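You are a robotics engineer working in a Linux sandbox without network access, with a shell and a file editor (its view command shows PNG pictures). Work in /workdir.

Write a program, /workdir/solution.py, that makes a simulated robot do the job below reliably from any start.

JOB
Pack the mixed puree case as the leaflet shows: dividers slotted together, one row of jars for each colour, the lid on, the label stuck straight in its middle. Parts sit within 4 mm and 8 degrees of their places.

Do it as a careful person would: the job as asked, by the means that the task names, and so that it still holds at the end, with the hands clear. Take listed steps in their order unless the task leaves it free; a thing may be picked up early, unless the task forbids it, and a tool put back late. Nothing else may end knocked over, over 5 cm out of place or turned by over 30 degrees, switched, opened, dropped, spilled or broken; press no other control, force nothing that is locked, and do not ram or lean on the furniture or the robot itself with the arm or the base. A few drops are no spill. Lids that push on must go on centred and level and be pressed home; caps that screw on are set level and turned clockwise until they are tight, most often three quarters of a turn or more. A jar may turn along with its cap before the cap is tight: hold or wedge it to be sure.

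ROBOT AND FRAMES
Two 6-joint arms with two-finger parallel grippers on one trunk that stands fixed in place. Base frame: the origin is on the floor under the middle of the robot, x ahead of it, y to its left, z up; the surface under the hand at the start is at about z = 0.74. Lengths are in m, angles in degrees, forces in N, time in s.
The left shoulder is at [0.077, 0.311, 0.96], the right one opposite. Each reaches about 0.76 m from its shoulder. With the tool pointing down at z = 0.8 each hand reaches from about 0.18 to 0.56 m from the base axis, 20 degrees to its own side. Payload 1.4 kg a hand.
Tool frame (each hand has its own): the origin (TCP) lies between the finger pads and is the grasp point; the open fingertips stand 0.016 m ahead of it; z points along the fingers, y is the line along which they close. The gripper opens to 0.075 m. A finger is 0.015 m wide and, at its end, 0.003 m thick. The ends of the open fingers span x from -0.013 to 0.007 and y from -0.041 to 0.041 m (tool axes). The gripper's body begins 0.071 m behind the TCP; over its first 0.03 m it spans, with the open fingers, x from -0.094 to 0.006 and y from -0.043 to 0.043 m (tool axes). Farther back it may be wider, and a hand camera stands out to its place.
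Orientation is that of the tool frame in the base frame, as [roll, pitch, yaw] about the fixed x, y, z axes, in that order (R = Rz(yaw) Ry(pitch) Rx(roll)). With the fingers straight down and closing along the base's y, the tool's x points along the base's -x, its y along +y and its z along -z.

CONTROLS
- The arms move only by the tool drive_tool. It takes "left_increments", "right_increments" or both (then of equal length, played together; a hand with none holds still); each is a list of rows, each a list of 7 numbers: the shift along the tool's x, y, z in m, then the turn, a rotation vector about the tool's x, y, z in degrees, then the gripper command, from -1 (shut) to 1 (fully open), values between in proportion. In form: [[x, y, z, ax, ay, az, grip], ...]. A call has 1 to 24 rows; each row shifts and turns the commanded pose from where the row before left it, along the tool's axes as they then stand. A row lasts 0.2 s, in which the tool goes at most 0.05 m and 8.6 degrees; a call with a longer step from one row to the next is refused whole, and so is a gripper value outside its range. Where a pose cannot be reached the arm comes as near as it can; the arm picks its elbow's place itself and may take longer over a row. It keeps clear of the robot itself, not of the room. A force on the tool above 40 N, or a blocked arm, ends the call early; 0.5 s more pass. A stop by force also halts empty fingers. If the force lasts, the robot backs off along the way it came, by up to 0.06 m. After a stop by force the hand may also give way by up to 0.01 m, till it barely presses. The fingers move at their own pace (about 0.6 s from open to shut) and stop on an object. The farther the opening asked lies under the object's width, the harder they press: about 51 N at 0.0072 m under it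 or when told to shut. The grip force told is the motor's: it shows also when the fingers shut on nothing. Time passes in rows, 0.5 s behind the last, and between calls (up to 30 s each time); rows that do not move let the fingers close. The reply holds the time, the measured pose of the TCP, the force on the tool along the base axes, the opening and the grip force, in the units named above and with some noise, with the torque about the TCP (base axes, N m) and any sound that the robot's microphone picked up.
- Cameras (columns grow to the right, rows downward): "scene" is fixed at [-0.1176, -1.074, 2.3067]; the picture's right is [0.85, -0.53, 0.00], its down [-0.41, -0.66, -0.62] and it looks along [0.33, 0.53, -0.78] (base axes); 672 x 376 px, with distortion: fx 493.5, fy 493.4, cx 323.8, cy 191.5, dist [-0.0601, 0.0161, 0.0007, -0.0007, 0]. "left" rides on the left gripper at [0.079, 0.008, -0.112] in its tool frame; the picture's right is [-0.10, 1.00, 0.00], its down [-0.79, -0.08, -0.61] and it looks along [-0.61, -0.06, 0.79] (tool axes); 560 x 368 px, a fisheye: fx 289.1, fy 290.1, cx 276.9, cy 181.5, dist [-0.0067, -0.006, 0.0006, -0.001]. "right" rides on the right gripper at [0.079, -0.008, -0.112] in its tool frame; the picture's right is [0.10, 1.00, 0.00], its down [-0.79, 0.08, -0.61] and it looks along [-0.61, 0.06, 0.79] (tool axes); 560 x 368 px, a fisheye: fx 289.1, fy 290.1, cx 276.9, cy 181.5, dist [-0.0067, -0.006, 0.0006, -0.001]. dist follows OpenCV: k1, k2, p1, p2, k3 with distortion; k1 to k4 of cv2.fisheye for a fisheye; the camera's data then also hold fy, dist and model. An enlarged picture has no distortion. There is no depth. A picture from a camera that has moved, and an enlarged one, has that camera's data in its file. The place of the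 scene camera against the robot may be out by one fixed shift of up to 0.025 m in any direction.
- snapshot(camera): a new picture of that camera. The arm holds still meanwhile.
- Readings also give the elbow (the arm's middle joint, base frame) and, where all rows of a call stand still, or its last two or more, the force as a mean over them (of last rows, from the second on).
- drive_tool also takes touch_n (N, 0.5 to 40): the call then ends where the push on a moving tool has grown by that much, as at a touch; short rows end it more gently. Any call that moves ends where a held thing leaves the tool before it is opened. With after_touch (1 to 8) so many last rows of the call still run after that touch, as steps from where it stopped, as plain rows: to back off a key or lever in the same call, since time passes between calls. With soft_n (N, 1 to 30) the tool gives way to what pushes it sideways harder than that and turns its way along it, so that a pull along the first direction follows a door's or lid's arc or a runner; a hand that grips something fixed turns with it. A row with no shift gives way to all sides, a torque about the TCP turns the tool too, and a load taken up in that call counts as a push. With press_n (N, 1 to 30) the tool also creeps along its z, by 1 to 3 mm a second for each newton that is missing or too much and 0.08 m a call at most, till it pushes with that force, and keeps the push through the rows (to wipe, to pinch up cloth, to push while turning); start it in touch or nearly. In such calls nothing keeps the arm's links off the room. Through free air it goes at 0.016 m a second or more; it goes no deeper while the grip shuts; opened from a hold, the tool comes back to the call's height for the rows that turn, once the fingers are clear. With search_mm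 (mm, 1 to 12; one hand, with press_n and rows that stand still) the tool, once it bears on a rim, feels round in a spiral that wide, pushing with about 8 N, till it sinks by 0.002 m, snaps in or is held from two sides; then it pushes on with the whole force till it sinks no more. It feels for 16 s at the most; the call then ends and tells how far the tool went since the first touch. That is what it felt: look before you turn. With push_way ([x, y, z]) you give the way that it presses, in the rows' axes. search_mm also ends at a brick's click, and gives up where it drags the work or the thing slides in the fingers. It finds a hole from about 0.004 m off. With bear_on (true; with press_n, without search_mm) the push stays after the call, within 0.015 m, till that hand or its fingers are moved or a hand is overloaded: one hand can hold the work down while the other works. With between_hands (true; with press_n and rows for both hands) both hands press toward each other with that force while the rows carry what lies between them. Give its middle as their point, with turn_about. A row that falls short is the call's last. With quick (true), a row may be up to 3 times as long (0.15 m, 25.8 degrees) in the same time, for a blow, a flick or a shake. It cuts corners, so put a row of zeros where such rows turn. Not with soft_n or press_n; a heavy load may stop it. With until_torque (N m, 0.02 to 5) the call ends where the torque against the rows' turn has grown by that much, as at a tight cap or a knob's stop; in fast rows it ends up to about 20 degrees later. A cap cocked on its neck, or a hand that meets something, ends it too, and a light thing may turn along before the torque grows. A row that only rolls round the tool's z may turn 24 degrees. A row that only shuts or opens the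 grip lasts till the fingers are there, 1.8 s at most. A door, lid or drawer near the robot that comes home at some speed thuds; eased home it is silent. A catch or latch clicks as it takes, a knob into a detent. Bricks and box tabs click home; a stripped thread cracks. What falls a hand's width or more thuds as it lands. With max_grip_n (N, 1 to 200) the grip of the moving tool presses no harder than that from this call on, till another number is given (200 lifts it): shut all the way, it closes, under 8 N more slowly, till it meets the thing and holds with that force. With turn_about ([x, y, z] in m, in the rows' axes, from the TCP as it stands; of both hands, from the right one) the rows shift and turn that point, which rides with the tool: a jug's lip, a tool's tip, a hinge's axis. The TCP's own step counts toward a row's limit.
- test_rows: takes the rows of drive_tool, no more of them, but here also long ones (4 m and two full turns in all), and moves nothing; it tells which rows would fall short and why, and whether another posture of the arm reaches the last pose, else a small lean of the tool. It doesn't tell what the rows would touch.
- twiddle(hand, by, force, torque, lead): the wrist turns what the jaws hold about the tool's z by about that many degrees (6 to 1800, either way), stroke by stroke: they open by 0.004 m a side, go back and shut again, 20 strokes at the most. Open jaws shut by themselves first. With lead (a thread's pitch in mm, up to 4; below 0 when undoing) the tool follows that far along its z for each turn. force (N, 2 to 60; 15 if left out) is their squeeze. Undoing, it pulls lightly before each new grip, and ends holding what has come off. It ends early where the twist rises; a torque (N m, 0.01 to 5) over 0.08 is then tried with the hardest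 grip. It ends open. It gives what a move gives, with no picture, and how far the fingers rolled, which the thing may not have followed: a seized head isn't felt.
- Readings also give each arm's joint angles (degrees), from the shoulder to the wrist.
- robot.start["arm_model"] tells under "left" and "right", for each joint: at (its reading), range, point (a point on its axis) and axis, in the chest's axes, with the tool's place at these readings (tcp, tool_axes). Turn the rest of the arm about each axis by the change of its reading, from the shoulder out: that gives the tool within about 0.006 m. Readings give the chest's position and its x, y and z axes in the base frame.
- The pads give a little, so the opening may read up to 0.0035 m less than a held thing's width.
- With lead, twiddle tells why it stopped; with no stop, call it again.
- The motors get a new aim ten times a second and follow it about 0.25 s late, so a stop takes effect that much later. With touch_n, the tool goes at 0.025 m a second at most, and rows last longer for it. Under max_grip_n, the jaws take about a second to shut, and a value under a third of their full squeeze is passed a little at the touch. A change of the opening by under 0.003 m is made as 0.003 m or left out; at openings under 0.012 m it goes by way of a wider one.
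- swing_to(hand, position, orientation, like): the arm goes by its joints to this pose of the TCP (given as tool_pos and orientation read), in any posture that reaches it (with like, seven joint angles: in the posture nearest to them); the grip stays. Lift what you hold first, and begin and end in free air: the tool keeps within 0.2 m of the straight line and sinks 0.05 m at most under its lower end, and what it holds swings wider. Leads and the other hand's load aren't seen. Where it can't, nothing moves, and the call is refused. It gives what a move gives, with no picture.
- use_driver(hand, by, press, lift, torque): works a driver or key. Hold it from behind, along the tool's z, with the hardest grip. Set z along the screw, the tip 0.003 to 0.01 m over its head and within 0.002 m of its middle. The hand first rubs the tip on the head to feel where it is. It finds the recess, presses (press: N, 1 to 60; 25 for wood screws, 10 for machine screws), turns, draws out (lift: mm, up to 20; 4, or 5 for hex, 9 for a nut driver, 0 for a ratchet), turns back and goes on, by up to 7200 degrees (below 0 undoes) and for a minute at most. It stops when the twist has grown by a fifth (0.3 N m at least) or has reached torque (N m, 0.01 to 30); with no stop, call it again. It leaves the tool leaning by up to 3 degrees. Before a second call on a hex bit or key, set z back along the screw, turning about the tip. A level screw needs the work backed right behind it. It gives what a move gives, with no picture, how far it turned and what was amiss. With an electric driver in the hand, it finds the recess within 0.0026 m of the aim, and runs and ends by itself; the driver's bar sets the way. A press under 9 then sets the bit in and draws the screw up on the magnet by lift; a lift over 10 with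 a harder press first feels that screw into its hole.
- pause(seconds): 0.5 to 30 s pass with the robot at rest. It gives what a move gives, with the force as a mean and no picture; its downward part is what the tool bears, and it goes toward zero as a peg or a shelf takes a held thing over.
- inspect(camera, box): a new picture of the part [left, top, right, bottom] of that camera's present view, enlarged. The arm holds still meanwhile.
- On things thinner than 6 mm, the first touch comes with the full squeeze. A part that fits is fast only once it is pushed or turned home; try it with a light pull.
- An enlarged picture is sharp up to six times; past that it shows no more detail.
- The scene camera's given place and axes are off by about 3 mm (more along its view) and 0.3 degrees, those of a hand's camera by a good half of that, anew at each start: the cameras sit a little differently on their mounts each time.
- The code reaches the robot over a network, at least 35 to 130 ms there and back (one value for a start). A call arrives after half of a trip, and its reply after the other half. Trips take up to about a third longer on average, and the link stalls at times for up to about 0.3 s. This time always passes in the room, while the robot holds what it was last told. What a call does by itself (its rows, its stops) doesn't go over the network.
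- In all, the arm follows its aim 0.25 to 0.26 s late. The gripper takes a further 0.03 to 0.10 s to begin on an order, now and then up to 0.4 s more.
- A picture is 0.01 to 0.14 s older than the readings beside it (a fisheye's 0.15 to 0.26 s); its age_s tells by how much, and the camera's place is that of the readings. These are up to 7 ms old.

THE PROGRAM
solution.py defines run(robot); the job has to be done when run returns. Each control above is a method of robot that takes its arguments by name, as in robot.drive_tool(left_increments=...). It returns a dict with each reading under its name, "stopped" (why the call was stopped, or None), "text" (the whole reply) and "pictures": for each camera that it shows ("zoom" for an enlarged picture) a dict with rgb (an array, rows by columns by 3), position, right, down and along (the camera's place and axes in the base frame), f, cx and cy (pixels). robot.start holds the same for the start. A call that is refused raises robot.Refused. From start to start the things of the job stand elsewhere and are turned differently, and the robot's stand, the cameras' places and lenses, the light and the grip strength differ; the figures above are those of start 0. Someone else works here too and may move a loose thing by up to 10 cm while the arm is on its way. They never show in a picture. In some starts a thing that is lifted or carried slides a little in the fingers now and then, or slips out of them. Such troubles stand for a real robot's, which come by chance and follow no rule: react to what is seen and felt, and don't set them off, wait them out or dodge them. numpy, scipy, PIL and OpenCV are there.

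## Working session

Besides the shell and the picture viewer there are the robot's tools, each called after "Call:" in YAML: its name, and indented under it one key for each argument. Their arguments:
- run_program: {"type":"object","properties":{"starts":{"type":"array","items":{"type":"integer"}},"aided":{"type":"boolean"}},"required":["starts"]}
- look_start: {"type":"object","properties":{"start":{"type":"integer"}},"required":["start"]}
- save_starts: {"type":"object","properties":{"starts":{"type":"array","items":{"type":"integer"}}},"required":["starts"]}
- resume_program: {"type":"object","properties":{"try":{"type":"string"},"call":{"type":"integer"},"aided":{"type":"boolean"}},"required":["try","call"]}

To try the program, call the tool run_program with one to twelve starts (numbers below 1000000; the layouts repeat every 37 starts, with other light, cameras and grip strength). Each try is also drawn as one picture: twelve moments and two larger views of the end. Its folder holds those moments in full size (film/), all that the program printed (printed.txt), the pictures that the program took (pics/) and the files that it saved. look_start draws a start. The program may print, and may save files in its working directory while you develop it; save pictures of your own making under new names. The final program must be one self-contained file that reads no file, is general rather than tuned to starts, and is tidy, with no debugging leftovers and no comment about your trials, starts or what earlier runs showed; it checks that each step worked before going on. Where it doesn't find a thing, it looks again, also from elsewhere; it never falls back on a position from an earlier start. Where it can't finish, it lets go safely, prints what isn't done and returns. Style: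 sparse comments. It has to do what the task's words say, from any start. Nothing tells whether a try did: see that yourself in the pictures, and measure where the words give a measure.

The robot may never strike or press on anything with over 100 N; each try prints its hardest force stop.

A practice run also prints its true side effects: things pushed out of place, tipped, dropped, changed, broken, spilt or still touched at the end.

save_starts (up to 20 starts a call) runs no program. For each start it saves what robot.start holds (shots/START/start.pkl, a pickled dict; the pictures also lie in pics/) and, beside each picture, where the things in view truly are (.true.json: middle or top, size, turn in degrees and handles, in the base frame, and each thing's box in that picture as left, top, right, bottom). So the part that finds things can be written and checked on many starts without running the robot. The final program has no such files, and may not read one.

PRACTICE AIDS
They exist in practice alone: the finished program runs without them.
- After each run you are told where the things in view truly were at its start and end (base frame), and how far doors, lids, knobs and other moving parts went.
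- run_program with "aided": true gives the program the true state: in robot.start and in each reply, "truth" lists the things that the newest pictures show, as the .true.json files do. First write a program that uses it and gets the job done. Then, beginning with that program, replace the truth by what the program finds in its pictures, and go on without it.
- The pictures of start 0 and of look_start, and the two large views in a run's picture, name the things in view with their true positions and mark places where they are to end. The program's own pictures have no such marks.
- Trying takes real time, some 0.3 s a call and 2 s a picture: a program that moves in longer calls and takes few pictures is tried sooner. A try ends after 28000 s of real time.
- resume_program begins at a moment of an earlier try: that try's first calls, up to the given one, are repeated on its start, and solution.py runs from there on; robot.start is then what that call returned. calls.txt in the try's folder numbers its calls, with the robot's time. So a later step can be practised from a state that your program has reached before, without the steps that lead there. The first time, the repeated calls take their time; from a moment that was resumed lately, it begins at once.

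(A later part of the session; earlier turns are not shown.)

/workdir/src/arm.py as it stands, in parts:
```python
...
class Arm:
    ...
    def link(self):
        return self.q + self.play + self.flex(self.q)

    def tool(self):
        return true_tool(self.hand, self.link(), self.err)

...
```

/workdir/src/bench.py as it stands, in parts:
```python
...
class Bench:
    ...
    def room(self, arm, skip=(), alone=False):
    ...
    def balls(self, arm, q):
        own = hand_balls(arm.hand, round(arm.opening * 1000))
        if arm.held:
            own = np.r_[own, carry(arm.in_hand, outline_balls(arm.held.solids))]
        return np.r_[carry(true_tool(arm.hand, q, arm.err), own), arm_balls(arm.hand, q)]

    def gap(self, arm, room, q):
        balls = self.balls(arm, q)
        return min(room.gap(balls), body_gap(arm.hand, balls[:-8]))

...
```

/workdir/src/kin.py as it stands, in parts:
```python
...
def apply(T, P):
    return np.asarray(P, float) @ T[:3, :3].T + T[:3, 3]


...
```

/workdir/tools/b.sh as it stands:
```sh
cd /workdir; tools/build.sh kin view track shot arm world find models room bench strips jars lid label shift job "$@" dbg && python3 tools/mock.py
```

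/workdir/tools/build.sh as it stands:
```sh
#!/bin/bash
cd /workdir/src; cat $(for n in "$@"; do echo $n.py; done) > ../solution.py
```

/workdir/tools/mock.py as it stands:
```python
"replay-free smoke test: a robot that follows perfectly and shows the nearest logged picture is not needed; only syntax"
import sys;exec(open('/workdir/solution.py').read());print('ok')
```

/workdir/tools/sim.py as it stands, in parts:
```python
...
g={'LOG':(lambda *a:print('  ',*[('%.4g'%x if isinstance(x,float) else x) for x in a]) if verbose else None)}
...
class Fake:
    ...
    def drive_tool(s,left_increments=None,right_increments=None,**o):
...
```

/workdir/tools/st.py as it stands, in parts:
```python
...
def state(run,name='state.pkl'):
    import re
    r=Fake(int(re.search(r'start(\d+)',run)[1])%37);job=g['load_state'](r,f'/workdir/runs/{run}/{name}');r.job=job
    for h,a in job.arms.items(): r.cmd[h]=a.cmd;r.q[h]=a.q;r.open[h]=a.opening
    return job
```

```bash
cd /workdir; cat src/lid.py src/kin.py
```

```text
LID_DEEP, DIPS = .017, D([12, 18, 24, 30, 36, 42])
IN_GRIP = np.diag([.004, .004, .004, .09, .05, .05]) ** 2


def hinges():
    """Places where the lid's skirt can lie on the lower finger; x points along the fingers."""
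    for k, (a, b) in enumerate([(Lid.B, Lid.A), (Lid.A, Lid.B)] * 2):
        for along, turn in product(np.linspace(.02 - b, b - .02, 2 * int(b / .03)), D(range(-45, 46, 15))):
            yield pose(R=rz((k + 1) * np.pi / 2)) @ pose([-a, along, -Lid.H], rz(turn))


def on_skirt(hinge, roll, dip=0., half=Lid.H / 2):
    return hinge @ pose(R=ry(dip)) @ pose([LID_DEEP, 0, half], pinch(0, 0, roll)) @ pose([.003, 0, -.016])


def lid_jaws(dip):
    """The opening at which both fingers touch the level lid."""
    return (Lid.H + LID_DEEP * np.sin(dip)) / np.cos(dip)


def backed(T, by, up=0.):
    return shifted(T, [*-by * T[:2, 2] / np.hypot(*T[:2, 2]), up])


class Closing(Jars):
    """Takes the lid by its edge, hooks the far corner on the case and lets it down."""

    def lid_path(self, in_hand, seat, slope):
        """The hand's poses: beside the case, over it, dipped, hooked, let down and drawn away."""
        corner = np.sign(inv(in_hand)[:2, 3])
        far = pose([*-corner * [Lid.A - Lid.WALL, Lid.B - Lid.WALL], -Lid.H])
        lean = rotmat(slope * np.r_[corner[::-1] * [Lid.A, -Lid.B], 0] / np.hypot(Lid.A, Lid.B))
        poses = [self.where(self.case) @ seat @ pose([*-corner * np.add(Case.OUTER, out), height - Lid.WALL], lean) @ inv(in_hand @ far)
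                 for height, out in ((.025, -.03), (.012, .005), (-.016, .005), (-.016, -.002), (-.025, -.002))]
        return poses + [backed(poses[-1], .035, .004)]

    def lid_puts(self, in_hand, room=None):
        """The ways to put the held lid on: cost, seat and slope."""
        arm, room = self.right, room or self.room(self.right, alone=True)
        for F in (pose(), HALF_TURN):
            seat = pose([0, 0, Case.H + Lid.WALL]) @ F
            for slope in D([9, 11, 13, 16]):
                path = self.lid_path(in_hand, seat, slope)
                if all(self.allows(arm, room, T, .036, .001) for T in path):
                    yield slope / D(5) + .05 / min(arm.solve(T)[1] for T in path), seat, slope
                    break

    def lid_lift(self, hinge, roll, dip, carry):
        """The hand's poses that raise the lid's edge until the lid lies flat between the fingers."""
        poses = []
        for s in np.linspace(0, 1, 4):
            raise_ = pose([.16 * (1 - np.cos(s * carry)), 0, .16 * np.sin(s * carry)])
            poses.append(self.where(self.lid) @ on_skirt(hinge @ raise_, roll, dip + s * (carry - dip), lid_jaws((1 - s) * dip) / 2))
        return poses + [raised(poses[-1], .05 + .1 * carry)]

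    def lid_pick(self, room, hinge, roll):
        """The least dips of the hand for taking the lid at a place and for carrying it off, or None."""
        arm, L = self.right, self.where(self.lid)
        for dip in DIPS:
            T, opening = L @ on_skirt(hinge, roll, dip, lid_jaws(dip) / 2), lid_jaws(dip) + .012
            if all(self.allows(arm, room, P, opening, .002) for P in (T, backed(T, .03, .004), backed(T, .03, .05))):
                for carry in DIPS:
                    if all(self.allows(arm, room, T, .04, .002) for T in self.lid_lift(hinge, roll, dip, carry)):
                        return dip, carry
                return None
        return None

    def lid_holds(self):
        room = self.room(self.right, [self.lid, self.case], True)
        return [hold for hold in product(hinges(), D([90, -90])) if self.lid_pick(room, *hold)]

    def lid_plans(self, holds):
        room = self.room(self.right, [self.lid], True)
        for hinge, roll in holds:
            put = min((way[0] for way in self.lid_puts(inv(on_skirt(hinge, roll)), room)), default=None)
            dips = put and self.lid_pick(room, hinge, roll)
            if dips:
                yield put + sum(dips) / D(15) + abs(wrap(yaw_of(hinge), np.pi / 2)), hinge, roll, *dips

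    def fetch_lid(self):
        arm = self.right
        arm.fingers(.075)
        self.cal.loosen('lid')
        self.circle(arm, self.lid, [(20, 30, .28), (0, 40, .24)])
        plan = min(self.lid_plans(self.lid_holds()), key=lambda plan: plan[0], default=None)
        if plan is None:
            raise Trouble('there is no way to take the lid to the case')
        _, hinge, roll, dip, carry = plan
        LOG('note', 'lid plan', self.where(self.lid) @ hinge, np.degrees([roll, dip, carry]))
        G = on_skirt(hinge, roll, dip, lid_jaws(dip) / 2)
        arm.fingers(lid_jaws(dip) + .012)
        self.travel(arm, backed(self.where(self.lid) @ G, .03, .05))
        if not self.check(self.picture(arm), self.lid, .4):
            raise Trouble('the lid is not where it was')
        T = self.where(self.lid) @ G
        arm.line(backed(T, .03, .004), .008)
        arm.settle(backed(T, .025, .002), .0015)
        self.picture(arm)
        arm.line(T, .005)
        arm.settle(T, .0015)
        self.picture(arm)
        width = arm.fingers(0, 9, 5)
        LOG('width', width, lid_jaws(dip))
        self.picture(arm)
        if width < .022:
            arm.fingers(lid_jaws(dip) + .012, rows=3)
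            arm.line(backed(T, .03, .004), .008)
            raise Trouble('the fingers missed the lid')
        path = self.lid_lift(hinge, roll, dip, carry)
        arm.held, arm.in_hand = self.lid, inv(on_skirt(hinge, roll))
        self.standing.remove(self.lid)
        arm.through(path[1:-1], .006)
        LOG('width', arm.opening, arm.fingers(0, 25, 3))
        self.picture(arm)
        arm.line(path[-1], .01)
        LOG('width', arm.opening)
        self.picture(arm)

    def watch(self, arm, shot, spread):
        """Measure how a hand holds its thing, in a picture from the other hand."""
        R, p = arm.in_hand[:3, :3].T, arm.in_hand[:3, 3]
        A = np.block([[R, -R @ np.cross(np.eye(3), p)], [np.zeros((3, 3)), R]])
        fit = fit_thing(shot, arm.held, inv(shot.camera()) @ arm.tool() @ arm.in_hand, A @ spread @ A.T)
        LOG('watch', arm.held.name, fit)
        if not fit or fit['share'] < .5:
            raise Trouble(f'the {arm.held.name} is not seen in the hand')
        arm.in_hand = inv(arm.tool()) @ shot.camera() @ fit['T']

    def put_lid(self):
        arm, eye = self.right, self.left
        ways = list(self.lid_puts(arm.in_hand))
        if not ways:
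            raise Trouble('the lid does not reach the case')
        _, seat, slope = min(ways, key=lambda way: way[0])

        def goal(k):
            return self.lid_path(arm.in_hand, seat, slope)[k]
        eye.fingers(.075)
        self.cal.loosen('case')
        self.circle(eye, self.case, [(0, 30, .32)])
        self.travel(arm, goal(0))
        self.watch(arm, self.picture(eye), IN_GRIP)
        arm.line(goal(1), .008)
        self.watch(arm, self.picture(eye), IN_GRIP / 9)
        point = apply(arm.in_hand, -np.sign(inv(arm.in_hand)[:3, 3]) * [Lid.A, Lid.B, 0])
        arm.settle(goal(1), .002, point)
        for k in (2, 3, 4):
            arm.line(goal(k), .003)
            LOG('lid', k, arm.miss(goal(k), point)[0] * 1e3, arm.miss(goal(k))[0] * 1e3)
            before = arm.in_hand
            self.watch(arm, self.picture(eye), IN_GRIP / 9)
            arm.in_hand = before
        T = goal(5)
        self.let_go(arm, .036)
        self.lid.z = self.lid.level = TABLE + Case.H + Lid.WALL
        self.stand(self.lid, self.where(self.case), .003)
        self.lid_on = True
        arm.line(T, .005)
        self.withdraw(arm)

    def lid_corners(self):
        """Where the lid lies on the case: places near its corners, and its shift from the case's middle."""
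        arm = self.right
        arm.fingers(.075)
        for turn in (0, 30, -30):
            C = raised(self.where(self.case), Case.H + Lid.WALL)
            shot = self.look(arm, C[:3, 3], .28, turn, 25)
            spread = np.diag([.005, .005, .009, .06, .05, .03]) ** 2
            fit = fit_thing(shot, self.lid, inv(shot.camera()) @ raised(C, .006), spread)
            LOG('lid on', fit)
            if fit and fit['share'] > .7:
                L = shot.camera() @ fit['T']
                self.stand(self.lid, L, .003)
                return apply(L, [[x, y, 0] for x in (-.1, .1) for y in (-.07, .07)]), (L - C)[:3, 3] * [1, 1, 0]
            if self.spot(self.lid, [shot]):
                self.stand(self.case, self.where(self.lid))
        raise Trouble('the lid is not seen on the case')

    def seat_lid(self):
        """Work the lid down where it rides high, then press it home."""
        self.park(self.left)
        for _ in range(5):
            corners, shift = self.lid_corners()
            LOG('corners', (corners[:, 2] - self.lid.z) * 1e3, shift * 1e3)
            if corners[:, 2].max() < self.lid.z + .004:
                self.press([corners.mean(0)], .014)
                self.closed = self.lid_corners()[0][:, 2].max() < self.lid.z + .003
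                if self.closed:
                    return
            else:
                high = corners[corners[:, 2] > corners[:, 2].max() - .005].mean(0)
                self.press([(high + corners.mean(0)) / 2], .007, -shift * (1 + .004 / (np.linalg.norm(shift) + .001)))
        raise Trouble('the lid does not go home')

    def close_case(self):
        if not self.lid_on:
            if not self.right.held:
                self.fetch_lid()
            self.put_lid()
        self.seat_lid()
from copy import copy
from functools import lru_cache
from itertools import product

import numpy as np
import cv2
from scipy.optimize import linear_sum_assignment
from scipy.spatial import ConvexHull
from scipy.spatial.distance import cdist
from scipy.spatial.transform import Rotation as Rot

SIDE = {'left': 1, 'right': -1}
LO = np.radians([-148, -88, 2, -88, 2, -118])
HI = np.radians([148, 118, 175, 88, 178, 118])
FOLDED = np.radians(155)
FLIP = np.diag([-1., 1, -1])


def rx(a):
    c, s = np.cos(a), np.sin(a)
    return np.array([[1, 0, 0], [0, c, -s], [0, s, c]])


def ry(a):
    c, s = np.cos(a), np.sin(a)
    return np.array([[c, 0, s], [0, 1, 0], [-s, 0, c]])


def rz(a):
    c, s = np.cos(a), np.sin(a)
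    return np.array([[c, -s, 0], [s, c, 0], [0, 0, 1]])


def pose(p=(0, 0, 0), R=None):
    T = np.eye(4)
    T[:3, 3] = p
    if R is not None:
        T[:3, :3] = R
    return T


def inv(T):
    return pose(-T[:3, :3].T @ T[:3, 3], T[:3, :3].T)


def apply(T, P):
    return np.asarray(P, float) @ T[:3, :3].T + T[:3, 3]


def rotvec(R):
    return Rot.from_matrix(R).as_rotvec()


def rotmat(v):
    return cv2.Rodrigues(np.asarray(v, float))[0]


def wrap(a, period=2 * np.pi):
    return (a + period / 2) % period - period / 2


def aim(heading, tilt=0.):
    """Tool axes with level jaws, the fingers leaning from straight down toward the heading."""
    return rz(heading) @ ry(-tilt) @ FLIP


def pinch(heading, dip, roll):
    """Tool axes with one finger above the other, pointing along the heading and down by the dip."""
    return aim(heading, np.pi / 2 - dip) @ rz(roll)


def chain(hand, q):
    """Joint origins, joint axes and the tool's pose."""
    R0 = rz(q[0])
    base = np.array([.06, .3 * SIDE[hand], .96])
    shoulder = base + R0 @ [.02, 0, 0]
    elbow = shoulder + R0 @ ry(q[1]) @ [0, 0, .264]
    wrist = elbow + R0 @ ry(q[1] + q[2] - np.pi / 2) @ [.245, 0, .06]
    R4 = R0 @ ry(q[1] + q[2] + q[3] - np.pi)
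    cross = wrist + R4 @ [0, 0, -.074]
    R5 = R4 @ rx(q[4] - np.pi / 2)
    R = R5 @ rz(q[5]) @ FLIP
    origins = np.array([base, shoulder, elbow, wrist, cross, cross])
    axes = np.array([R0[:, 2], R0[:, 1], R0[:, 1], R0[:, 1], R4[:, 0], R5[:, 2]])
    return origins, axes, pose(cross + R @ [.044, 0, .1663], R)


def fk(hand, q):
    return chain(hand, q)[2]


def ik(hand, T):
    """Joint angles with the elbow up, and the room left to the nearest limit (below 0: out of reach)."""
    w = apply(T, [-.044, 0, -.1663]) - [.06, .3 * SIDE[hand], .96]
    yaw = np.arctan2(w[1], w[0])
    M = rz(-yaw) @ T[:3, :3] @ FLIP
    pitch = np.arctan2(M[0, 2], M[2, 2])
    swing = -np.arcsin(np.clip(M[1, 2], -1, 1))
    roll = np.arctan2(M[1, 0], M[1, 1])
    r = np.hypot(w[0], w[1]) - .02 + .074 * np.sin(pitch)
    h = w[2] + .074 * np.cos(pitch)
    a, b, d = .264, np.hypot(.245, .06), np.hypot(r, h)
    bend = np.arccos(np.clip((d * d - a * a - b * b) / (2 * a * b), -1, 1))
    q1 = np.arctan2(r, h) - np.arctan2(b * np.sin(bend), a + b * np.cos(bend))
    q2 = bend + np.arctan2(.06, .245)
    q = np.array([yaw, q1, q2, pitch + np.pi - q1 - q2, swing + np.pi / 2, roll])
    room = min((q - LO).min(), (HI - q).min(), FOLDED - q2, (bend - .35) / 2 + 10 * min(a + b - d, 0))
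    return q, room
```

```bash
cd /workdir; cat src/models.py src/track.py src/world.py
```

```text
def block(x0, x1, y0, y1, z0, z1):
    return np.array([[x0 + x1, y0 + y1, z0 + z1], [x1 - x0, y1 - y0, z1 - z0]]) / 2


def mix(shot, weights):
    return shot.rgb @ np.float32(weights)


class Thing:
    """A thing's edges for the cameras and its solids for the hands, in its own frame."""
    z, strong, noise, enough, weight = TABLE, .25, 1., 30, 0.
    lift, likely, near, share, slack = 0., .3, 1., .7, 1.

    def maps(self, shot):
        return [shot.blue]


class Case(Thing):
    name, pattern, level, yaws = 'case', CASE_PATTERN, .815, range(0, 180, 5)
    A, B, H, FLOOR, PITCH = .1125, .084, .075, .004, .057
    OUTER, likely = (.1205, .088), .22
    solids = [block(-.1205, .1205, -.088, .088, 0, FLOOR), block(-.1205, .1205, B, .088, 0, H),
              block(-.1205, .1205, -.088, -B, 0, H), block(A, .1205, -.088, .088, 0, H), block(-.1205, -A, -.088, .088, 0, H)]

    def edges(self, eye):
        a, b, h = self.A, self.B, self.H
        E = [edge([-a + .004, s * b, h], [a - .004, s * b, h], [0, s, 0]) for s in (1, -1)]
        E += [edge([s * a, y0, h], [s * a, y1, h], [s, 0, 0]) for s in (1, -1)
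              for y0, y1 in ((-b + .003, -.035), (-.021, .021), (.035, b - .003))]
        return np.concatenate(E)


class Strip(Thing):
    """The origin is the middle of the top edge."""
    enough, weight, width = 12, .01, .0023

    def __init__(self, index):
        self.index, self.long = index, index < 2
        self.name = f'{"long" if self.long else "short"} strip {index + 1 - 2 * (not self.long)}'
        self.a, self.h = (.115, .048) if self.long else (.0825, .05)
        self.in_rack = pose([0, RACK[index][0], .008 + self.h])
        self.solids = [block(-self.a, self.a, -.0015, .0015, -self.h, 0)]

    def top(self):
        cuts = [-.111, -.064, -.05, -.007, .007, .05, .064, .111] if self.long else [-.079, .079]
        return np.concatenate([edge([x0, 0, 0], [x1, 0, 0], [0, 1, 0], 0, .003) for x0, x1 in zip(cuts[::2], cuts[1::2])])

    def held(self, first, shot, T):
        """The strip's pose in the hand: flat between the pads, its side measured on its top edge."""
        across = np.array([0, np.sign(T[1, 1]), 0])
        along = T[:3, 0] * [1, 0, 1] / np.hypot(T[0, 0], T[2, 0])
        T = inv(shot.mount) @ pose(T[:3, 3] * [1, 0, 1], np.c_[along, across, np.cross(along, across)])
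        fit = track(shot, T, self.top(), [shot.blue], shot.free, np.diag([.3, 1, .3, 1, 1, 5]) ** 2 * 1e-6)
        LOG('held', self.name, fit)
        return shot.mount @ fit['T'] if fit and fit['share'] > .6 else None

    def ends(self, eye, depth):
        E = []
        for s in (1, -1):
            y = np.sign(eye[1]) * (.0015 if s * eye[0] < self.a else -.0015)
            E.append(edge([s * self.a, y, -.004], [s * self.a, y, -depth], [-s, 0, 0], 1, step=.003))
        return np.concatenate(E)

    def edges(self, eye):
        return np.r_[self.top(), self.ends(eye, .03)]

    def maps(self, shot):
        return [shot.blue, 1.5 * mix(shot, [1, 0, -1])]


def moved(E, T):
    return np.c_[apply(T, E[:, :3]), E[:, 3:6] @ T[:3, :3].T, E[:, 6:9] @ T[:3, :3].T, E[:, 9:]]


class Rack(Thing):
    name, pattern, level, yaws = 'rack', RACK_PATTERN, .797, range(-140, -40, 3)
    solids = [block(-.078, .078, -.078, .078, 0, .008), block(-.058, .058, -.073, .073, 0, .026)]
    GROUND, enough, maps = (.125, .09), 15, Strip.maps

    def __init__(self, strips):
        self.strips = list(strips)

    def edges(self, eye):
        return np.concatenate([moved(s.edges(apply(inv(s.in_rack), eye)), s.in_rack) for s in self.strips])


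class Jar(Thing):
    PROFILE = [(.068, 0), (.068, .021), (.0665, .022), (.055, .022), (.046, .0255), (.004, .0255), (0, .022), (0, 0)]
    ROUND = np.array([rz(t)[:, 0] for t in np.linspace(0, 2 * np.pi, 48, endpoint=False)])
    HUES = {'purple': (.6, -1), 'green': (-1, .4), 'orange': (1, .1)}
    strong, noise, slack, enough, weight, width = .15, 1.5, 1.5, 16, .17, .044
    solids = [block(-.02, .02, -.02, .02, 0, .068)]

    def __init__(self, colour, index):
        self.colour, self.name = colour, f'{colour} jar {index + 1}'

    def edges(self, eye):
        out, round_ = self.ROUND, self.ROUND @ rz(np.pi / 2).T
        E = [np.c_[r * out + [0, 0, z], round_, -out, np.zeros((48, 2))] for z, r in self.PROFILE[1:-1]]
        for z0, z1, r in ((.056, .066, .022), (.006, .036, .0255)):
            for s in (1, -1):
                a = np.arctan2(eye[1], eye[0]) + s * np.arccos(min(1, r / np.hypot(*eye[:2])))
                n = np.array([np.cos(a), np.sin(a), 0])
                E.append(edge(r * n + [0, 0, z0], r * n + [0, 0, z1], -n, step=.003))
        E = np.concatenate(E)
        ray = [0, 0, .04] - eye
        across = np.linalg.svd(ray[None])[2][1:]
        flat = (E[:, :3] - eye) @ across.T / ((E[:, :3] - eye) @ ray)[:, None] * (ray @ ray)
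        hull = ConvexHull(flat).equations
        gap = flat @ hull[:, :2].T + hull[:, 2]
        normal = hull[np.argmax(gap, 1), :2] @ across
        tangent = E[:, 3:6] @ across.T @ across
        along = abs((normal * tangent).sum(1)) < .25 * np.linalg.norm(tangent, axis=1)
        E[:, 6:9] = -normal
        cap = np.c_[.0213 * out + [0, 0, .0677], round_, -out, np.ones(48), np.zeros(48)]
        opaque = abs(E[:, 2] - .046) > .008
        return np.r_[E[(gap.max(1) > -.00008) & along & opaque], cap[out @ -ray > .4 * np.hypot(*ray[:2])]]

    def maps(self, shot):
        a, b = self.HUES[self.colour]
        return [np.clip(a * shot.rg + b * shot.gb, 0, 1.1), np.log(shot.rgb.mean(2) + .08)]

    def held(self, first, shot, T):
        """The jar's pose in the hand, from how its print has moved since the first picture."""
        eye = apply(inv(T), shot.mount[:3, 3])
        t, z = np.meshgrid(np.arctan2(eye[1], eye[0]) + np.linspace(-.85, .85, 26), np.arange(.005, .04, .0013))
        move = slide(first, shot, apply(T, np.c_[.0255 * np.cos(t.flat), .0255 * np.sin(t.flat), z.flat]))
        return None if move is None else move @ T

    def shows_cap(self, shot, T):
        """Whether the picture has the cap of this colour where pose T has it; None if that's hidden."""
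        out = self.ROUND
        hue, seen = shot.at(shot.colour(self.colour), apply(T, .012 * out + [0, 0, .068]))
        if seen.mean() < .6:
            return None
        E = np.c_[.0213 * out + [0, 0, .0677], out @ rz(np.pi / 2).T, -out, np.ones(48), np.zeros(48)]
        spread = np.diag([2, 2, 1.5, 1, 1, 1]) ** 2 * 1e-6
        fit = track(shot, inv(shot.camera()) @ T, E, self.maps(shot), shot.free, spread, .12, 1.5, 1.2)
        LOG('cap', self.name, fit, hue.mean(), seen.mean())
        return bool(fit) and fit['count'] >= 13 and fit['odd'] < 4 and hue[seen].mean() > .7


class Lid(Thing):
    """The origin is the middle of the top face."""
    name, pattern, level, yaws = 'lid', LID_PATTERN, .7965, range(0, 180, 5)
    A, B, BAND, H, WALL = .125, .0927, .0705, .028, .003
    GROUND, z, lift, strong, weight, width = (.135, .103), .7965, .001, .1, .05, .028
    solids = [block(-A, A, -B, B, -H, 0)]

    def edges(self, eye):
        a, b, c, h = self.A, self.B, self.BAND, self.H
        E = []
        for s in (1, -1):
            E += [edge([-a + .004, s * y, 0], [a - .004, s * y, 0], [0, side, 0], step=.007) for y, side in ((c, -s), (b, s))]
            E += [edge([s * a, t * (c + .003), 0], [s * a, t * (b - .003), 0], [s, 0, 0]) for t in (1, -1)]
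            if s * eye[1] > b + .04:
                E.append(edge([-a + .004, s * b, -h], [a - .004, s * b, -h], [0, 0, 1], step=.01))
            if s * eye[0] > a + .04:
                E.append(edge([s * a, -b + .004, -h], [s * a, b - .004, -h], [0, 0, 1], step=.01))
            elif s * eye[0] < a - .01:
                E.append(edge([s * a, -c + .004, 0], [s * a, c - .004, 0], [-s, 0, 0]))
        return np.concatenate(E)

    def maps(self, shot):
        return [mix(shot, [1, -1, 0])]


class Label(Thing):
    """The origin is the label's middle; y points to the top of its text."""
    name, pattern, level, yaws = 'label', LABEL_PATTERN, .815, range(-126, -50, 6)
    A, B, GROUND = .038, .038, (.065, .1)
    z, lift, enough, strong, noise, near, share = .815, .002, 40, .4, 2., .28, .8
    solids, width = [block(-A, A, -B, B, -.001, 0)], 0

    def edges(self, eye):
        a, b = self.A, self.B
        return np.concatenate([e for s in (1, -1) for e in (
            edge([-a + .002, s * b, 0], [a - .002, s * b, 0], [0, -s, 0], step=.003),
            edge([s * a, -b + .002, 0], [s * a, b - .002, 0], [-s, 0, 0], step=.003))])


DISPENSER = block(-.052, .052, -.012, .085, -.075, -.001)


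def fit_thing(shot, thing, T, cov):
    """Track a thing from its likely pose in the camera; None where the picture doesn't bear it out."""
    fit = track(shot, T, thing.edges(inv(T)[:3, 3]), thing.maps(shot), shot.free, cov, thing.strong, thing.noise, thing.slack)
    return fit if fit and fit['count'] >= thing.enough else None


def find_jars(shots, colour, count=6):
    """Places where the pictures agree on a cap of that colour, with the share of agreement."""
    top = floor_grid(TABLE + .068, (.1, .85, -.62, .6))
    r = np.hypot(*np.mgrid[-11:12, -11:12]) * CELL
    disc, ring = [(m / m.sum()).astype(np.float32) for m in (r < .0185, (r > .026) & (r < .032))]
    total, weight, views = 0, 1e-6, 0
    for shot in shots:
        cap, seen = shot.at(shot.colour(colour), top)
        eye = shot.camera()[:3, 3]
        slant = (eye[2] - top[..., 2]) / np.linalg.norm(top - eye, axis=-1)
        w = (cv2.filter2D(seen.astype(np.float32), -1, disc) > .97) * (slant > .42) * slant ** 2
        body, below = shot.at(shot.colour('tinted'), top - [0, 0, .045])
        score = cv2.filter2D(cap, -1, disc) - .3 * cv2.filter2D(cap * seen, -1, ring) - .5 * (1 - body) * below
        total, weight, views = total + w * score, weight + w, views + (w > 0)
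    score = (total / (weight + .05)).astype(np.float32)
    return [(v, top[i, j, :2], views[i, j]) for i, j, v in peaks(score, count, .045)]


def sample(img, uv):
    uv = np.asarray(uv, np.float32)
    flat = uv.reshape(-1, 2)
    pad = -len(flat) % 512
    flat = np.concatenate([flat, np.zeros((pad, 2), np.float32)]).reshape(-1, 512, 2)
    out = cv2.remap(img, flat, None, cv2.INTER_LINEAR, borderMode=cv2.BORDER_REPLICATE)
    out = out.reshape(-1, *img.shape[2:])
    return out[:len(out) - pad].reshape(*uv.shape[:-1], *img.shape[2:])


def edge(a, b, side, channel=0, width=0., step=.005):
    """Samples on a line: point, tangent, the way to the brighter side, channel, ridge width."""
    a, b = np.asarray(a, float), np.asarray(b, float)
    n = max(2, int(np.linalg.norm(b - a) / step))
    P = a + (b - a) * ((np.arange(n) + .5) / n)[:, None]
    rest = np.r_[(b - a) / np.linalg.norm(b - a), side, channel, width]
    return np.c_[P, np.tile(rest, (n, 1))]


def nudge(T, d):
    """Shift and turn a pose in its own frame."""
    return T @ pose(d[:3], rotmat(d[3:]))


def profiles(view, T, E, maps, free, reach):
    """Edge strength across each visible sample, and how a change of pose moves the sample."""
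    P = E[:, :3]
    uv = view.project(apply(T, P))
    along = view.project(apply(T, P + 1e-4 * E[:, 3:6])) - uv
    across = view.project(apply(T, P + 1e-4 * E[:, 6:9])) - uv
    along /= np.linalg.norm(along, axis=1, keepdims=True) + 1e-12
    normal = np.c_[-along[:, 1], along[:, 0]]
    scale = (normal * across).sum(1)
    normal *= np.where(scale < 0, -1, 1)[:, None]
    seen = (uv > 2).all(1) & (uv < [view.w - 3, view.h - 3]).all(1) & (sample(free, uv) > .99)
    seen &= apply(T, P)[:, 2] > .01
    E, P, uv, along, normal, scale = E[seen], P[seen], uv[seen], along[seen], normal[seen], abs(scale[seen])
    if len(E) < 4:
        return None
    offs = np.arange(-reach, reach + .1, .5)
    grid = uv[:, None] + offs[None, :, None] * normal[:, None]
    half = np.maximum(E[:, 10] * scale * 5e3, np.where(E[:, 10] > 0, .9, 0))[:, None, None] * normal[:, None]
    score = np.zeros(grid.shape[:2])
    for c, img in enumerate(maps):
        m = E[:, 9] == c
        if not m.any():
            continue
        n, t = normal[m, None], 1.5 * along[m, None]

        def rise(g):
            return sum(sample(img, g + n + k * t) - sample(img, g - n + k * t) for k in (-1, 0, 1)) / 3
        up, down = rise(grid[m] - half[m]), -rise(grid[m] + half[m])
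        ridge = np.sqrt(np.maximum(up, 0) * np.maximum(down, 0))
        score[m] = np.where(E[m, 10:] > 0, ridge, up)
    score *= sample(free, grid) > .99
    J = np.stack([((view.project(apply(nudge(T, d), P)) - uv) * normal).sum(1) for d in np.eye(6) * 1e-5], 1) / 1e-5
    return np.maximum(score, 0), J, seen


def track(view, T, E, maps, free, cov, strong=.25, noise=1., slack=1.):
    """Fit a model's pose in the camera to the picture's edges, given its likely pose and spread."""
    rng = np.random.default_rng(0)
    L = np.linalg.cholesky(cov + 1e-12 * np.eye(6))
    got = profiles(view, T, E, maps, free, 1)
    if got is None:
        return None
    spread = np.percentile(np.linalg.norm(got[1] @ L, axis=1), 80)
    reach = int(np.clip(3 * spread, 4, 40))
    z = np.zeros(6)
    if reach > 4:
        score, J, _ = profiles(view, T, E, maps, free, reach)
        score = np.minimum(score / strong, 1.5).astype(np.float32)
        pick = slice(None, None, max(1, len(J) // 120))
        score, A = score[pick], 2 * (J @ L)[pick]
        Z = rng.normal(size=(2500, 6)) * 1.3
        for blur in (reach / 8, reach / 12, reach / 18, 1., .7, .5):
            blur = max(blur, .5)
            soft = cv2.dilate(score, np.ones((1, 2 * int(blur * 1.5) + 1), np.uint8))
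            soft = np.pad(cv2.GaussianBlur(soft, (0, 1), 2 * blur), ((0, 0), (1, 1)))
            at = np.clip(np.rint(Z @ A.T).astype(int) + 2 * reach + 1, 0, 4 * reach + 2)
            value = soft[np.arange(len(A)), at].mean(1) - .004 * (Z ** 2).sum(1)
            best = Z[np.argsort(-value)[:50]]
            z = best[0]
            stir = np.linalg.cholesky(np.linalg.inv(A.T @ A / len(A) / (2 * blur) ** 2 * 6 + 4 * np.eye(6)))
            Z = np.r_[best, best[rng.integers(50, size=1500)] + rng.normal(size=(1500, 6)) @ stir.T]
    d = L @ z
    for reach, tol in ((4, 1.5), (3, 1.), (2, .7), (2, .7)):
        got = profiles(view, nudge(T, d), E, maps, free, reach + 1)
        if got is None:
            return None
        score, J, seen = got
        offs = np.arange(-reach - 1, reach + 1.1, .5)
        k = np.argmax((score * np.exp(-.5 * (offs / (1.5 * reach)) ** 2))[:, 1:-1], 1) + 1
        i = np.arange(len(k))
        for _ in range(2):
            k = np.clip(k + (score[i, k + 1] > score[i, k]) - 1 * (score[i, k - 1] > score[i, k]), 1, len(offs) - 2)
        a, b, c = score[i, k - 1], score[i, k], score[i, k + 1]
        miss = offs[k] + np.clip(.25 * (a - c) / np.minimum(a - 2 * b + c, -1e-9), -.5, .5)
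        clear = np.clip(b / strong * 2 - .6, 0, 1) * (b >= np.maximum(a, c))
        A, z0 = J @ L, np.linalg.solve(L, d)
        dz = np.zeros(6)
        for _ in range(5):
            w = clear / (1 + ((miss - A @ dz) / tol / slack) ** 2) ** 2 / noise ** 2
            H = A.T @ (w[:, None] * A) + np.eye(6)
            dz = np.linalg.solve(H, A.T @ (w * miss) - z0)
        d = L @ (z0 + dz)
    miss = miss - A @ dz
    good = np.zeros(len(E), bool)
    good[seen] = (clear > .5) & (abs(miss) < slack)
    info = J.T @ (w[:, None] * J)
    return {'T': nudge(T, d), 'info': info, 'pull': np.linalg.solve(info + 1e-3 * np.eye(6), J.T @ (w * miss)),
            'cov': L @ np.linalg.inv(H) @ L.T, 'good': good, 'seen': seen, 'shift': d, 'miss': miss,
            'share': good.sum() / seen.sum(), 'count': int(good.sum()), 'odd': np.linalg.norm(z0 + dz)}


class Calibration:
    """One filter over both arms' hidden errors and the places of the things they look at."""
    JITTER = np.diag([.0004] * 3 + [.0012] * 3) ** 2

    def __init__(self, arms):
        self.arms = arms
        self.slots = {'left': 0, 'right': 18}
        spread = [.01] * 3 + [.012, .025, .008] + [.008, .015, .015, .045, .025, .01] + [.003] * 3 + [.005, .005, .04]
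        self.x = np.zeros(36)
        self.P = np.diag(spread * 2) ** 2
        for hand in arms:
            for p in ([.35, .1, .85], [.35, .5, .85], [.5, .3, .85]):
                q = ik(hand, pose(np.multiply(p, [1, SIDE[hand], 1]), aim(0, .2)))[0]
                H = self.slopes(lambda x: true_tool(hand, q, self.errors(hand, x)), self.own(hand))[:3]
                self.P -= self.P @ H.T @ np.linalg.solve(H @ self.P @ H.T + np.eye(3) * .012 ** 2, H @ self.P)

    def own(self, hand):
        return list(range(self.slots[hand], self.slots[hand] + 18))

    def errors(self, hand, x):
        return x[self.slots[hand]:self.slots[hand] + 18]

    def slopes(self, f, which, x=None):
        x = self.x if x is None else x
        T, H = f(x), np.zeros((6, len(x)))
        for i in which:
            y = x.copy()
            y[i] += 1e-5
            M = inv(T) @ f(y)
            H[:, i] = np.r_[M[:3, 3], M[2, 1], M[0, 2], M[1, 0]] / 1e-5
        return H

    def put(self, name, T, spread=.02, turn=.1, height=0.):
        """Start anew on where a thing stands."""
        if name not in self.slots:
            self.slots[name] = len(self.x)
            self.x = np.r_[self.x, np.zeros(4)]
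            self.P = np.pad(self.P, (0, 4))
        i = self.slots[name]
        self.x[i:i + 4] = *T[:3, 3], np.arctan2(T[1, 0], T[0, 0])
        self.P[i:i + 4] = self.P[:, i:i + 4] = 0
        self.P[i:i + 4, i:i + 4] = np.diag([spread, spread, height + 1e-5, turn]) ** 2

    def loosen(self, name, spread=.002, turn=.015):
        i = self.slots[name]
        self.P[i:i + 4, i:i + 4] += np.diag([spread, spread, 0, turn]) ** 2

    def place(self, name, x=None):
        x = self.x if x is None else x
        i = self.slots[name]
        return pose(x[i:i + 3], rz(x[i + 3]))

    def relative(self, shot, name):
        def f(x):
            return inv(true_tool(shot.hand, shot.link, self.errors(shot.hand, x)) @ shot.mount) @ self.place(name, x)
        return f, self.own(shot.hand) + list(range(self.slots[name], self.slots[name] + 4))

    def jitter(self, T):
        """The camera's own unsteadiness as a spread of the seen thing's pose."""
        R, p = T[:3, :3].T, T[:3, 3]
        A = np.block([[R, -R @ np.cross(np.eye(3), p)], [np.zeros((3, 3)), R]])
        return A @ self.JITTER @ A.T

    def expect(self, shot, name):
        f, which = self.relative(shot, name)
        H, T = self.slopes(f, which), f(self.x)
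        return T, H @ self.P @ H.T + self.jitter(T)

    def learn(self, shot, name, fit):
        f, which = self.relative(shot, name)
        seen = fit['T']
        noise = np.linalg.inv(fit['info'] + 1e-3 * np.eye(6)) + self.jitter(seen)
        x = self.x.copy()
        for _ in range(3):
            H = self.slopes(f, which, x)
            gain = self.P @ H.T @ np.linalg.inv(H @ self.P @ H.T + noise)
            x = self.x + gain @ (difference(f(x), seen) + fit['pull'] + H @ (x - self.x))
        self.x = x
        self.P = self.P - gain @ H @ self.P
        self.P = (self.P + self.P.T) / 2
        own = self.own(shot.hand)
        self.P[own, own] += np.array([5e-5] * 3 + [1.5e-4] * 9 + [5e-5] * 3 + [1.5e-4] * 3) ** 2
        for hand, arm in self.arms.items():
            arm.err = self.errors(hand, x)
```

```bash
cd /workdir; ls runs/040_start12; grep -n -i "reach" runs/040_start12/calls.txt | head; head -c 600 runs/040_start12/calls.txt; tail -5 runs/040_start12/calls.txt | cut -c1-400; cat tools/st.py tools/brief.sh
```

```text
calls.txt
film
film.png
log.pkl
log.txt
pics
printed.txt
solution.py
state.pkl
1 0.8 s swing_to
2 4.6 s drive_tool
3 4.6 s snapshot
4 7.8 s drive_tool
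5 7.9 s snapshot
6 10.8 s drive_tool
7 10.8 s snapshot
8 11.6 s swing_to
9 15.4 s drive_tool
10 15.5 s snapshot
11 18.3 s drive_tool
12 18.4 s snapshot
13 21.4 s drive_tool
14 21.4 s snapshot
15 26.7 s drive_tool
16 26.8 s snapshot
17 30.4 s drive_tool
18 30.4 s snapshot
19 36.0 s drive_tool
20 36.8 s drive_tool
21 36.8 s snapshot
22 40.3 s drive_tool
23 40.4 s snapshot
24 44.3 s drive_tool
25 44.3 s snapshot
26 50.5 s drive_tool
27 50.6 s snapshot
28 55.3 s drive_tool
29 60.1 s drive_tool
30 60.2 s snapshot
31 63.5 s driv870 1268.4 s drive_tool
871 1269.2 s drive_tool
872 1270.0 s drive_tool
873 1270.8 s drive_tool
874 1271.8 s drive_tool
"state(run, file): a Job from a saved state, on the kinematic mock"
from sim import *
import sim
dbg=open('/workdir/src/dbg.py').read()
g['pickle']=pickle
exec(dbg[dbg.index('def load_state'):dbg.index('_run = run')],g)
def state(run,name='state.pkl'):
    import re
    r=Fake(int(re.search(r'start(\d+)',run)[1])%37);job=g['load_state'](r,f'/workdir/runs/{run}/{name}');r.job=job
    for h,a in job.arms.items(): r.cmd[h]=a.cmd;r.q[h]=a.q;r.open[h]=a.opening
    return job
#!/bin/bash
# brief.sh RUN_DIR [pattern]
grep -E " (${2:-note|direct|detour|stopped|width|entered}) " $1/log.txt | cut -c1-${3:-130}
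```

```bash
cd /workdir; tail -22 runs/040_start12/calls.txt | tr '\n' ';'; grep -n -B3 -A3 "stopped" runs/040_start12/log.txt | cut -c1-200 | head -30; cat > /tmp/probe.py <<'E'
def run(robot):
    print(robot.start['text'][:1200])
    r = robot.drive_tool(left_increments=[[0,0,0,0,0,0,-1]])
    print(r['text'][:600])
E
cp /tmp/probe.py solution.py
```

```text
853 1243.4 s drive_tool;854 1244.4 s drive_tool;855 1244.4 s snapshot;856 1246.0 s drive_tool;857 1247.4 s drive_tool;858 1248.6 s drive_tool;859 1250.2 s drive_tool;860 1251.7 s drive_tool;861 1253.5 s drive_tool;862 1255.1 s drive_tool;863 1256.9 s drive_tool;864 1257.0 s snapshot;865 1258.0 s drive_tool;866 1259.9 s drive_tool;867 1260.0 s snapshot;868 1266.2 s drive_tool;869 1267.6 s drive_tool;870 1268.4 s drive_tool;871 1269.2 s drive_tool;872 1270.0 s drive_tool;873 1270.8 s drive_tool;874 1271.8 s drive_tool;684-#132 peel 0.032 [-1.  -0.2 -1. ]
685-#132 peel 0.04 [ 0.9 -0.6  1.7]
686-#134 check right lid n146/146 odd0.4 d[ 0.1 -0.7 -0.5] [-0.  0. -0.]
687:#134 stopped left a pose is out of reach
688-#134 note trouble a pose is out of reach
689:#134 stopped left a pose is out of reach
690-#134 note trouble a pose is out of reach
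691:#134 stopped left a pose is out of reach
692-#134 note trouble a pose is out of reach
693:#134 stopped left a pose is out of reach
694-#134 note trouble a pose is out of reach
695:#134 stopped left a pose is out of reach
696-#134 note trouble a pose is out of reach
697:#134 stopped left a pose is out of reach
698-#134 note trouble a pose is out of reach
699-#134 Traceback (most recent call last):
700-  File "solution.py", line 2245, in run
```

Call:
resume_program:
  try: "040_start12"
  call: 869
  aided: true

```text
start 12: the program ran to its end; ended at 1268 s after 1 calls; force stops 0; side effects: case label is still touched; picture: runs/041_start12/film.png
truly, at the start (base frame, m): puree case middle [0.456, -0.092, 0.777], turned -95.0 degrees; long divider strip middle [0.294, -0.389, 0.772], turned -91.0 degrees; long divider strip middle [0.324, -0.39, 0.772], turned -91.0 degrees; short divider strip middle [0.354, -0.39, 0.773], turned -91.0 degrees; short divider strip middle [0.384, -0.39, 0.773], turned -91.0 degrees; short divider strip middle [0.414, -0.391, 0.773], turned -91.0 degrees; puree jar middle [0.302, 0.212, 0.774], turned -59.0 degrees; puree jar middle [0.369, 0.111, 0.774], turned 0.0 degrees; puree jar middle [0.31, -0.202, 0.774], turned 112.0 degrees; puree jar middle [0.487, 0.088, 0.774], turned 74.0 degrees; puree jar middle [0.494, 0.27, 0.774], turned -101.0 degrees; puree jar middle [0.324, 0.303, 0.774], turned 178.0 degrees; puree jar middle [0.314, 0.402, 0.774], turned 62.0 degrees; puree jar middle [0.27, -0.057, 0.774], turned -152.0 degrees; puree jar middle [0.414, 0.441, 0.774], turned -102.0 degrees; puree jar middle [0.633, 0.065, 0.774], turned 88.0 degrees
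truly, at the end (base frame, m): puree case middle [0.458, -0.094, 0.777], turned -71.0 degrees; long divider strip middle [0.484, -0.084, 0.77], turned 109.0 degrees; long divider strip middle [0.431, -0.102, 0.77], turned 109.0 degrees; short divider strip middle [0.476, -0.147, 0.769], turned 20.0 degrees; short divider strip middle [0.458, -0.093, 0.769], turned 20.0 degrees; short divider strip middle [0.439, -0.039, 0.769], turned 20.0 degrees; puree jar middle [0.395, -0.085, 0.778], turned -92.0 degrees; puree jar middle [0.433, -0.193, 0.778], turned -65.0 degrees; puree jar middle [0.413, -0.141, 0.778], turned 114.0 degrees; puree jar middle [0.376, -0.032, 0.778], turned 4.0 degrees; puree jar middle [0.429, -0.013, 0.778], turned 127.0 degrees; puree jar middle [0.449, -0.066, 0.778], turned -3.0 degrees; puree jar middle [0.487, -0.175, 0.778], turned 114.0 degrees; puree jar middle [0.482, 0.005, 0.778], turned -158.0 degrees; puree jar middle [0.541, -0.157, 0.778], turned 89.0 degrees; puree jar middle [0.521, -0.102, 0.778], turned -92.0 degrees
clock: 1267.6
left_tool_pos: [0.3879, -0.0189, 0.8731]
left_orientation: [143.0, 8.8, 103.3]
left_wrist_force: [-2.0, 5.3, 0.3]
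left_torque: [0.03, 0.1, 0.01]
left_opening: 0.0
left_grip_force: 49.9
left_joint angles: [57.1, 35.4, 0.0, 90.6, 32.1, 121.7, -22.9]
left_elbow: [0.1541, 0.155, 1.1748]
left hand out of reach, approached as far as the arm can: row 4 (row 4: the arm would meet the other arm; short by 0.012 m and 4.0 degrees)
right_tool_pos: [0.4427, -0.1009, 0.9235]
right_orientation: [178.5, 2.1, -151.7]
right_wrist_force: [-5.7, -2.3, -1.8]
right_torque: [-0.02, 0.03, 0.06]
right_opening: 0.0747
right_grip_force: 0.1
right_joint angles: [27.0, 48.0, 0.0, 49.3, 80.7, 88.5, -1.2]
right_elbow: [0.253, -0.202, 1.1371]
left joints allow a turn about the tool's z of: [90.0, 0.0]
chest position: [-0.0002, -0.0001, 0.9599]
chest axes: [[1.0, 0.0, 0.0], [0.0, 1.0, 0.0], [0.0, 0.0, 1.0]]
clock: 1268.4
left_tool_pos: [0.3891, -0.0181, 0.8741]
left_orientation: [142.5, 8.5, 103.2]
left_wrist_force: [-2.6, 4.3, -0.5]
left_mean force: [-2.76, 5.46, -0.16]
left_torque: [0.02, 0.07, 0.05]
left_opening: 0.0
left_grip_force: 50.8
left_joint angles: [57.1, 35.4, 0.0, 90.5, 32.1, 122.2, -23.2]
left_elbow: [0.1541, 0.155, 1.1748]
right_tool_pos: [0.4427, -0.1011, 0.9236]
right_orientation: [178.5, 2.0, -151.8]
right_wrist_force: [-5.5, -3.5, -1.8]
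right_mean force: [-5.63, -3.14, -1.25]
right_torque: [0.05, 0.01, 0.05]
right_opening: 0.0747
right_grip_force: 0.0
right_joint angles: [27.0
```

```bash
cd /workdir/tools; cat > /tmp/t1.py <<'E'
import sys; sys.path.insert(0,'/workdir/tools')
from st import *
job=state('040_start12')
L,R=job.left,job.right
a=job.balls(L,L.link()); b=job.balls(R,R.link())
from scipy.spatial.distance import cdist
d=cdist(a[:,:3],b[:,:3])-a[:,3,None]-b[:,3]
i,j=np.unravel_index(d.argmin(),d.shape)
print(d.min(), i,len(a),j,len(b),a[i],b[j])
print(job.gap(L,job.room(L),L.link()))
inv=g['inv'];apply=g['apply']
print(apply(inv(L.tool()),a[i,:3])*1e3,apply(inv(R.tool()),b[j,:3])*1e3)
print(L.tool()[:3,3],R.tool()[:3,3], np.degrees(L.err[6:12]), np.degrees(R.err[6:12]))
E
tools=1; cd /workdir; tools/b.sh x3; cd tools; timeout 100 python3 /tmp/t1.py; cat sim.py | head -120
```

```text
ok
0.019642538856301888 310 441 157 369 [ 0.4 -0.1  1.   0. ] [ 0.4 -0.   1.   0. ]
0.0005137361894158709
[-44.  38. -77.] [  6.   58.8 -43. ]
[ 0.4 -0.   0.9] [ 0.4 -0.1  0.9] [-0.2  0.3  0.5 -0.3  2.7 -0. ] [ 0.3  0.1 -0.2 -1.9 -1.3 -0.2]
"""offline kinematic mock: python3 tools/sim.py [-v] starts...  (runs solution.py w/o dbg, perception bypassed)"""
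import sys,json,pickle,traceback,time,os
import numpy as np
np.set_printoptions(precision=1,suppress=True,linewidth=200)
src=open('/workdir/solution.py').read().split('\nimport pickle, traceback')[0]
verbose='-v' in sys.argv
g={'LOG':(lambda *a:print('  ',*[('%.4g'%x if isinstance(x,float) else x) for x in a]) if verbose else None)}
g['save_state']=lambda *a:None
exec(compile(src,'solution.py','exec'),g);globals().update({k:v for k,v in g.items() if not k.startswith('__')})
class Refused(Exception): pass
class Fake:
    Refused=Refused
    def __init__(s,start):
        s.start=pickle.load(open(f'/workdir/shots/{start}/start.pkl','rb'))
        s.cmd={h:reading(s.start,h) for h in SIDE};s.q={h:ik(h,s.cmd[h])[0] for h in SIDE};s.open={h:.075 for h in SIDE};s.calls=0;s.rows=0;s.pics=0;s.worst=[]
    def reply(s):
        r={'stopped':None,'text':''}
        for h in SIDE:
            T=fk(h,s.q[h]);r[h+'_tool_pos']=T[:3,3];r[h+'_orientation']=Rot.from_matrix(T[:3,:3]).as_euler('xyz',degrees=True);r[h+'_opening']=s.open[h];r[h+'_wrist_force']=[0,0,0]
        s.calls+=1;return r
    def drive_tool(s,left_increments=None,right_increments=None,**o):
        for h,rows in (('left',left_increments),('right',right_increments)):
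            if not rows: continue
            assert 1<=len(rows)<=24
            arm=s.job.arms[h]
            for r in rows:
                assert np.linalg.norm(r[:3])<=.05 and np.linalg.norm(r[3:6])<=8.6 and -1<=r[6]<=1,r
                s.cmd[h]=nudge(s.cmd[h],np.r_[r[:3],np.radians(r[3:6])]);qc=ik(h,s.cmd[h])[0];qc=qc-arm.sag(qc)
                f=np.radians([[.35,1.1,.2,.9,.65,.6],[.35,1.1,1.1,.4,.65,.6]])
                s.q[h]=np.clip(s.q[h],qc-f[0],qc+f[1]);s.rows+=1
                want=(r[6]+1)/2*.075
                s.open[h]=max(want,s.width(h) if want<.001 else 0)
        return s.reply()
    def width(s,h):
        arm=s.job.arms[h]
        if arm.held: t=arm.held
        else:
            P=apply(arm.tool(),[0,0,.012]);things=s.job.standing+s.job.rack.strips+list(s.job.packed)
            def dist(t):
                p=apply(inv(s.job.where(t)),P);return min(np.linalg.norm(np.maximum(abs(p-c)-hh,0)) for c,hh in t.solids)
            t=min(things,key=dist)
            if dist(t)>.006: return 0.
        return {Strip:.0023,Jar:.042,Lid:.026,Label:.0001,Case:.007,Rack:.01}[type(t)]
    def swing_to(s,hand,position,orientation):
        s.cmd[hand]=pose(position,Rot.from_euler('xyz',orientation,degrees=True).as_matrix());return s.reply()
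    def pause(s,seconds): return s.reply()
class Pic:
    def __init__(s,arm): s.arm,s.hand=arm,arm.hand;s.C=arm.tool()@arm.mount
    def camera(s): return s.C
def layout(start):
    real=f'/workdir/layouts/{start%37}.pkl'
    if os.path.exists(real): return pickle.load(open(real,'rb'))
    t=json.load(open(f'/workdir/shots/{start}/pics/000_scene.true.json'));t=t if isinstance(t,list) else t['things']
    P=lambda k,z=.74:pose([*k['centre'][:2],z],rz(np.radians(k['yaw'])));rng=np.random.default_rng(start)
    L={'case':P(t[0]),'rack':P(t[3])};c,r=L['case'][:3,3],L['rack'][:3,3]
    L['lid']=pose([r[0]+.225,min(r[1]-.06,c[1]-.3),.7965],rz(np.radians(rng.uniform(80,100))))
    jars=[np.array(k['centre'][:2]) for k in t[6:]]
    for _ in range(999):
        p=np.array([c[0]+rng.uniform(.13,.22),c[1]+rng.uniform(.34,.45)])
        if all(np.linalg.norm(p+[.02,0]-j)>.11 for j in jars): break
    L['label']=pose([*p,.815],rz(np.radians(rng.uniform(-100,-80))))
    while len(jars)<12:
        p=c[:2]+rng.uniform([-.17,-.2],[.15,.5])
        if all(np.linalg.norm(p-j)>.09 for j in jars) and all((abs(apply(inv(L[k]),[*p,0])[:2])>m).any() for k,m in (('case',[.165,.133]),('rack',[.16,.12]),('lid',[.17,.14]),('label',[.1,.13]))): jars.append(p)
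    for i,k in enumerate(rng.permutation(12)): L[f'{list(Jar.HUES)[i//4]} jar {i%4+1}']=pose([*jars[k],.74])
    return L
def simulate(start,run=None):
    robot=Fake(start);L=layout(start)
    init=Bench.__init__
    def new(self,r): init(self,r);r.job=self
    def picture(self,arm): robot.pics+=1;return Pic(arm)
    def spot(self,thing,shots,**o):
        if thing not in self.standing: self.stand(thing,L[thing.name])
        return True
    def count(self,shots,*a,**o):
        for j in self.jars:
            if j not in self.standing and j not in self.packed: self.stand(j,L[j.name])
        return True
    Bench.__init__,Bench.picture,Bench.check,Bench.spot,Bench.count_jars=new,picture,lambda *a,**k:True,spot,count
    if os.path.exists('/workdir/tools/stubs.py'): exec(open('/workdir/tools/stubs.py').read(),g)
    t=time.time();log=[];old=g['LOG'];g['LOG']=lambda *a:(log.append(a),old(*a))
    try: (run(robot,L) if run else g['run'](robot));out='ok'
    except Exception as e: out=traceback.format_exc()[-900:] if verbose else repr(e)+' '+'>'.join(f.name for f in traceback.extract_tb(e.__traceback__)[2:])
    Bench.__init__=init;g['LOG']=old
    drops=[round(a[5][2]*1e3) for a in log if a[0]=='direct']
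    print(start,np.round(L['case'][:2,3]*1e3),round(np.degrees(yaw_of(L['case']))),out,'| calls',robot.calls,'pics',robot.pics,'detours',sum(a[0]=='detour' for a in log),'drops',drops,*[a[2] for a in log if a[:2]==('note','trouble')],*['slide %s %s %d'%(a[2],np.round((a[4]-a[3])[:2,3]*1e3),np.degrees(wrap(yaw_of(a[4])-yaw_of(a[3])))) for a in log if a[:2]==('note','slide')],'cleared',sum(a[0]=='clear' for a in log),'%.0fs'%(time.time()-t),flush=True)
if __name__=='__main__':
    for s in [int(a) for a in sys.argv[1:] if a!='-v']: simulate(s)
```

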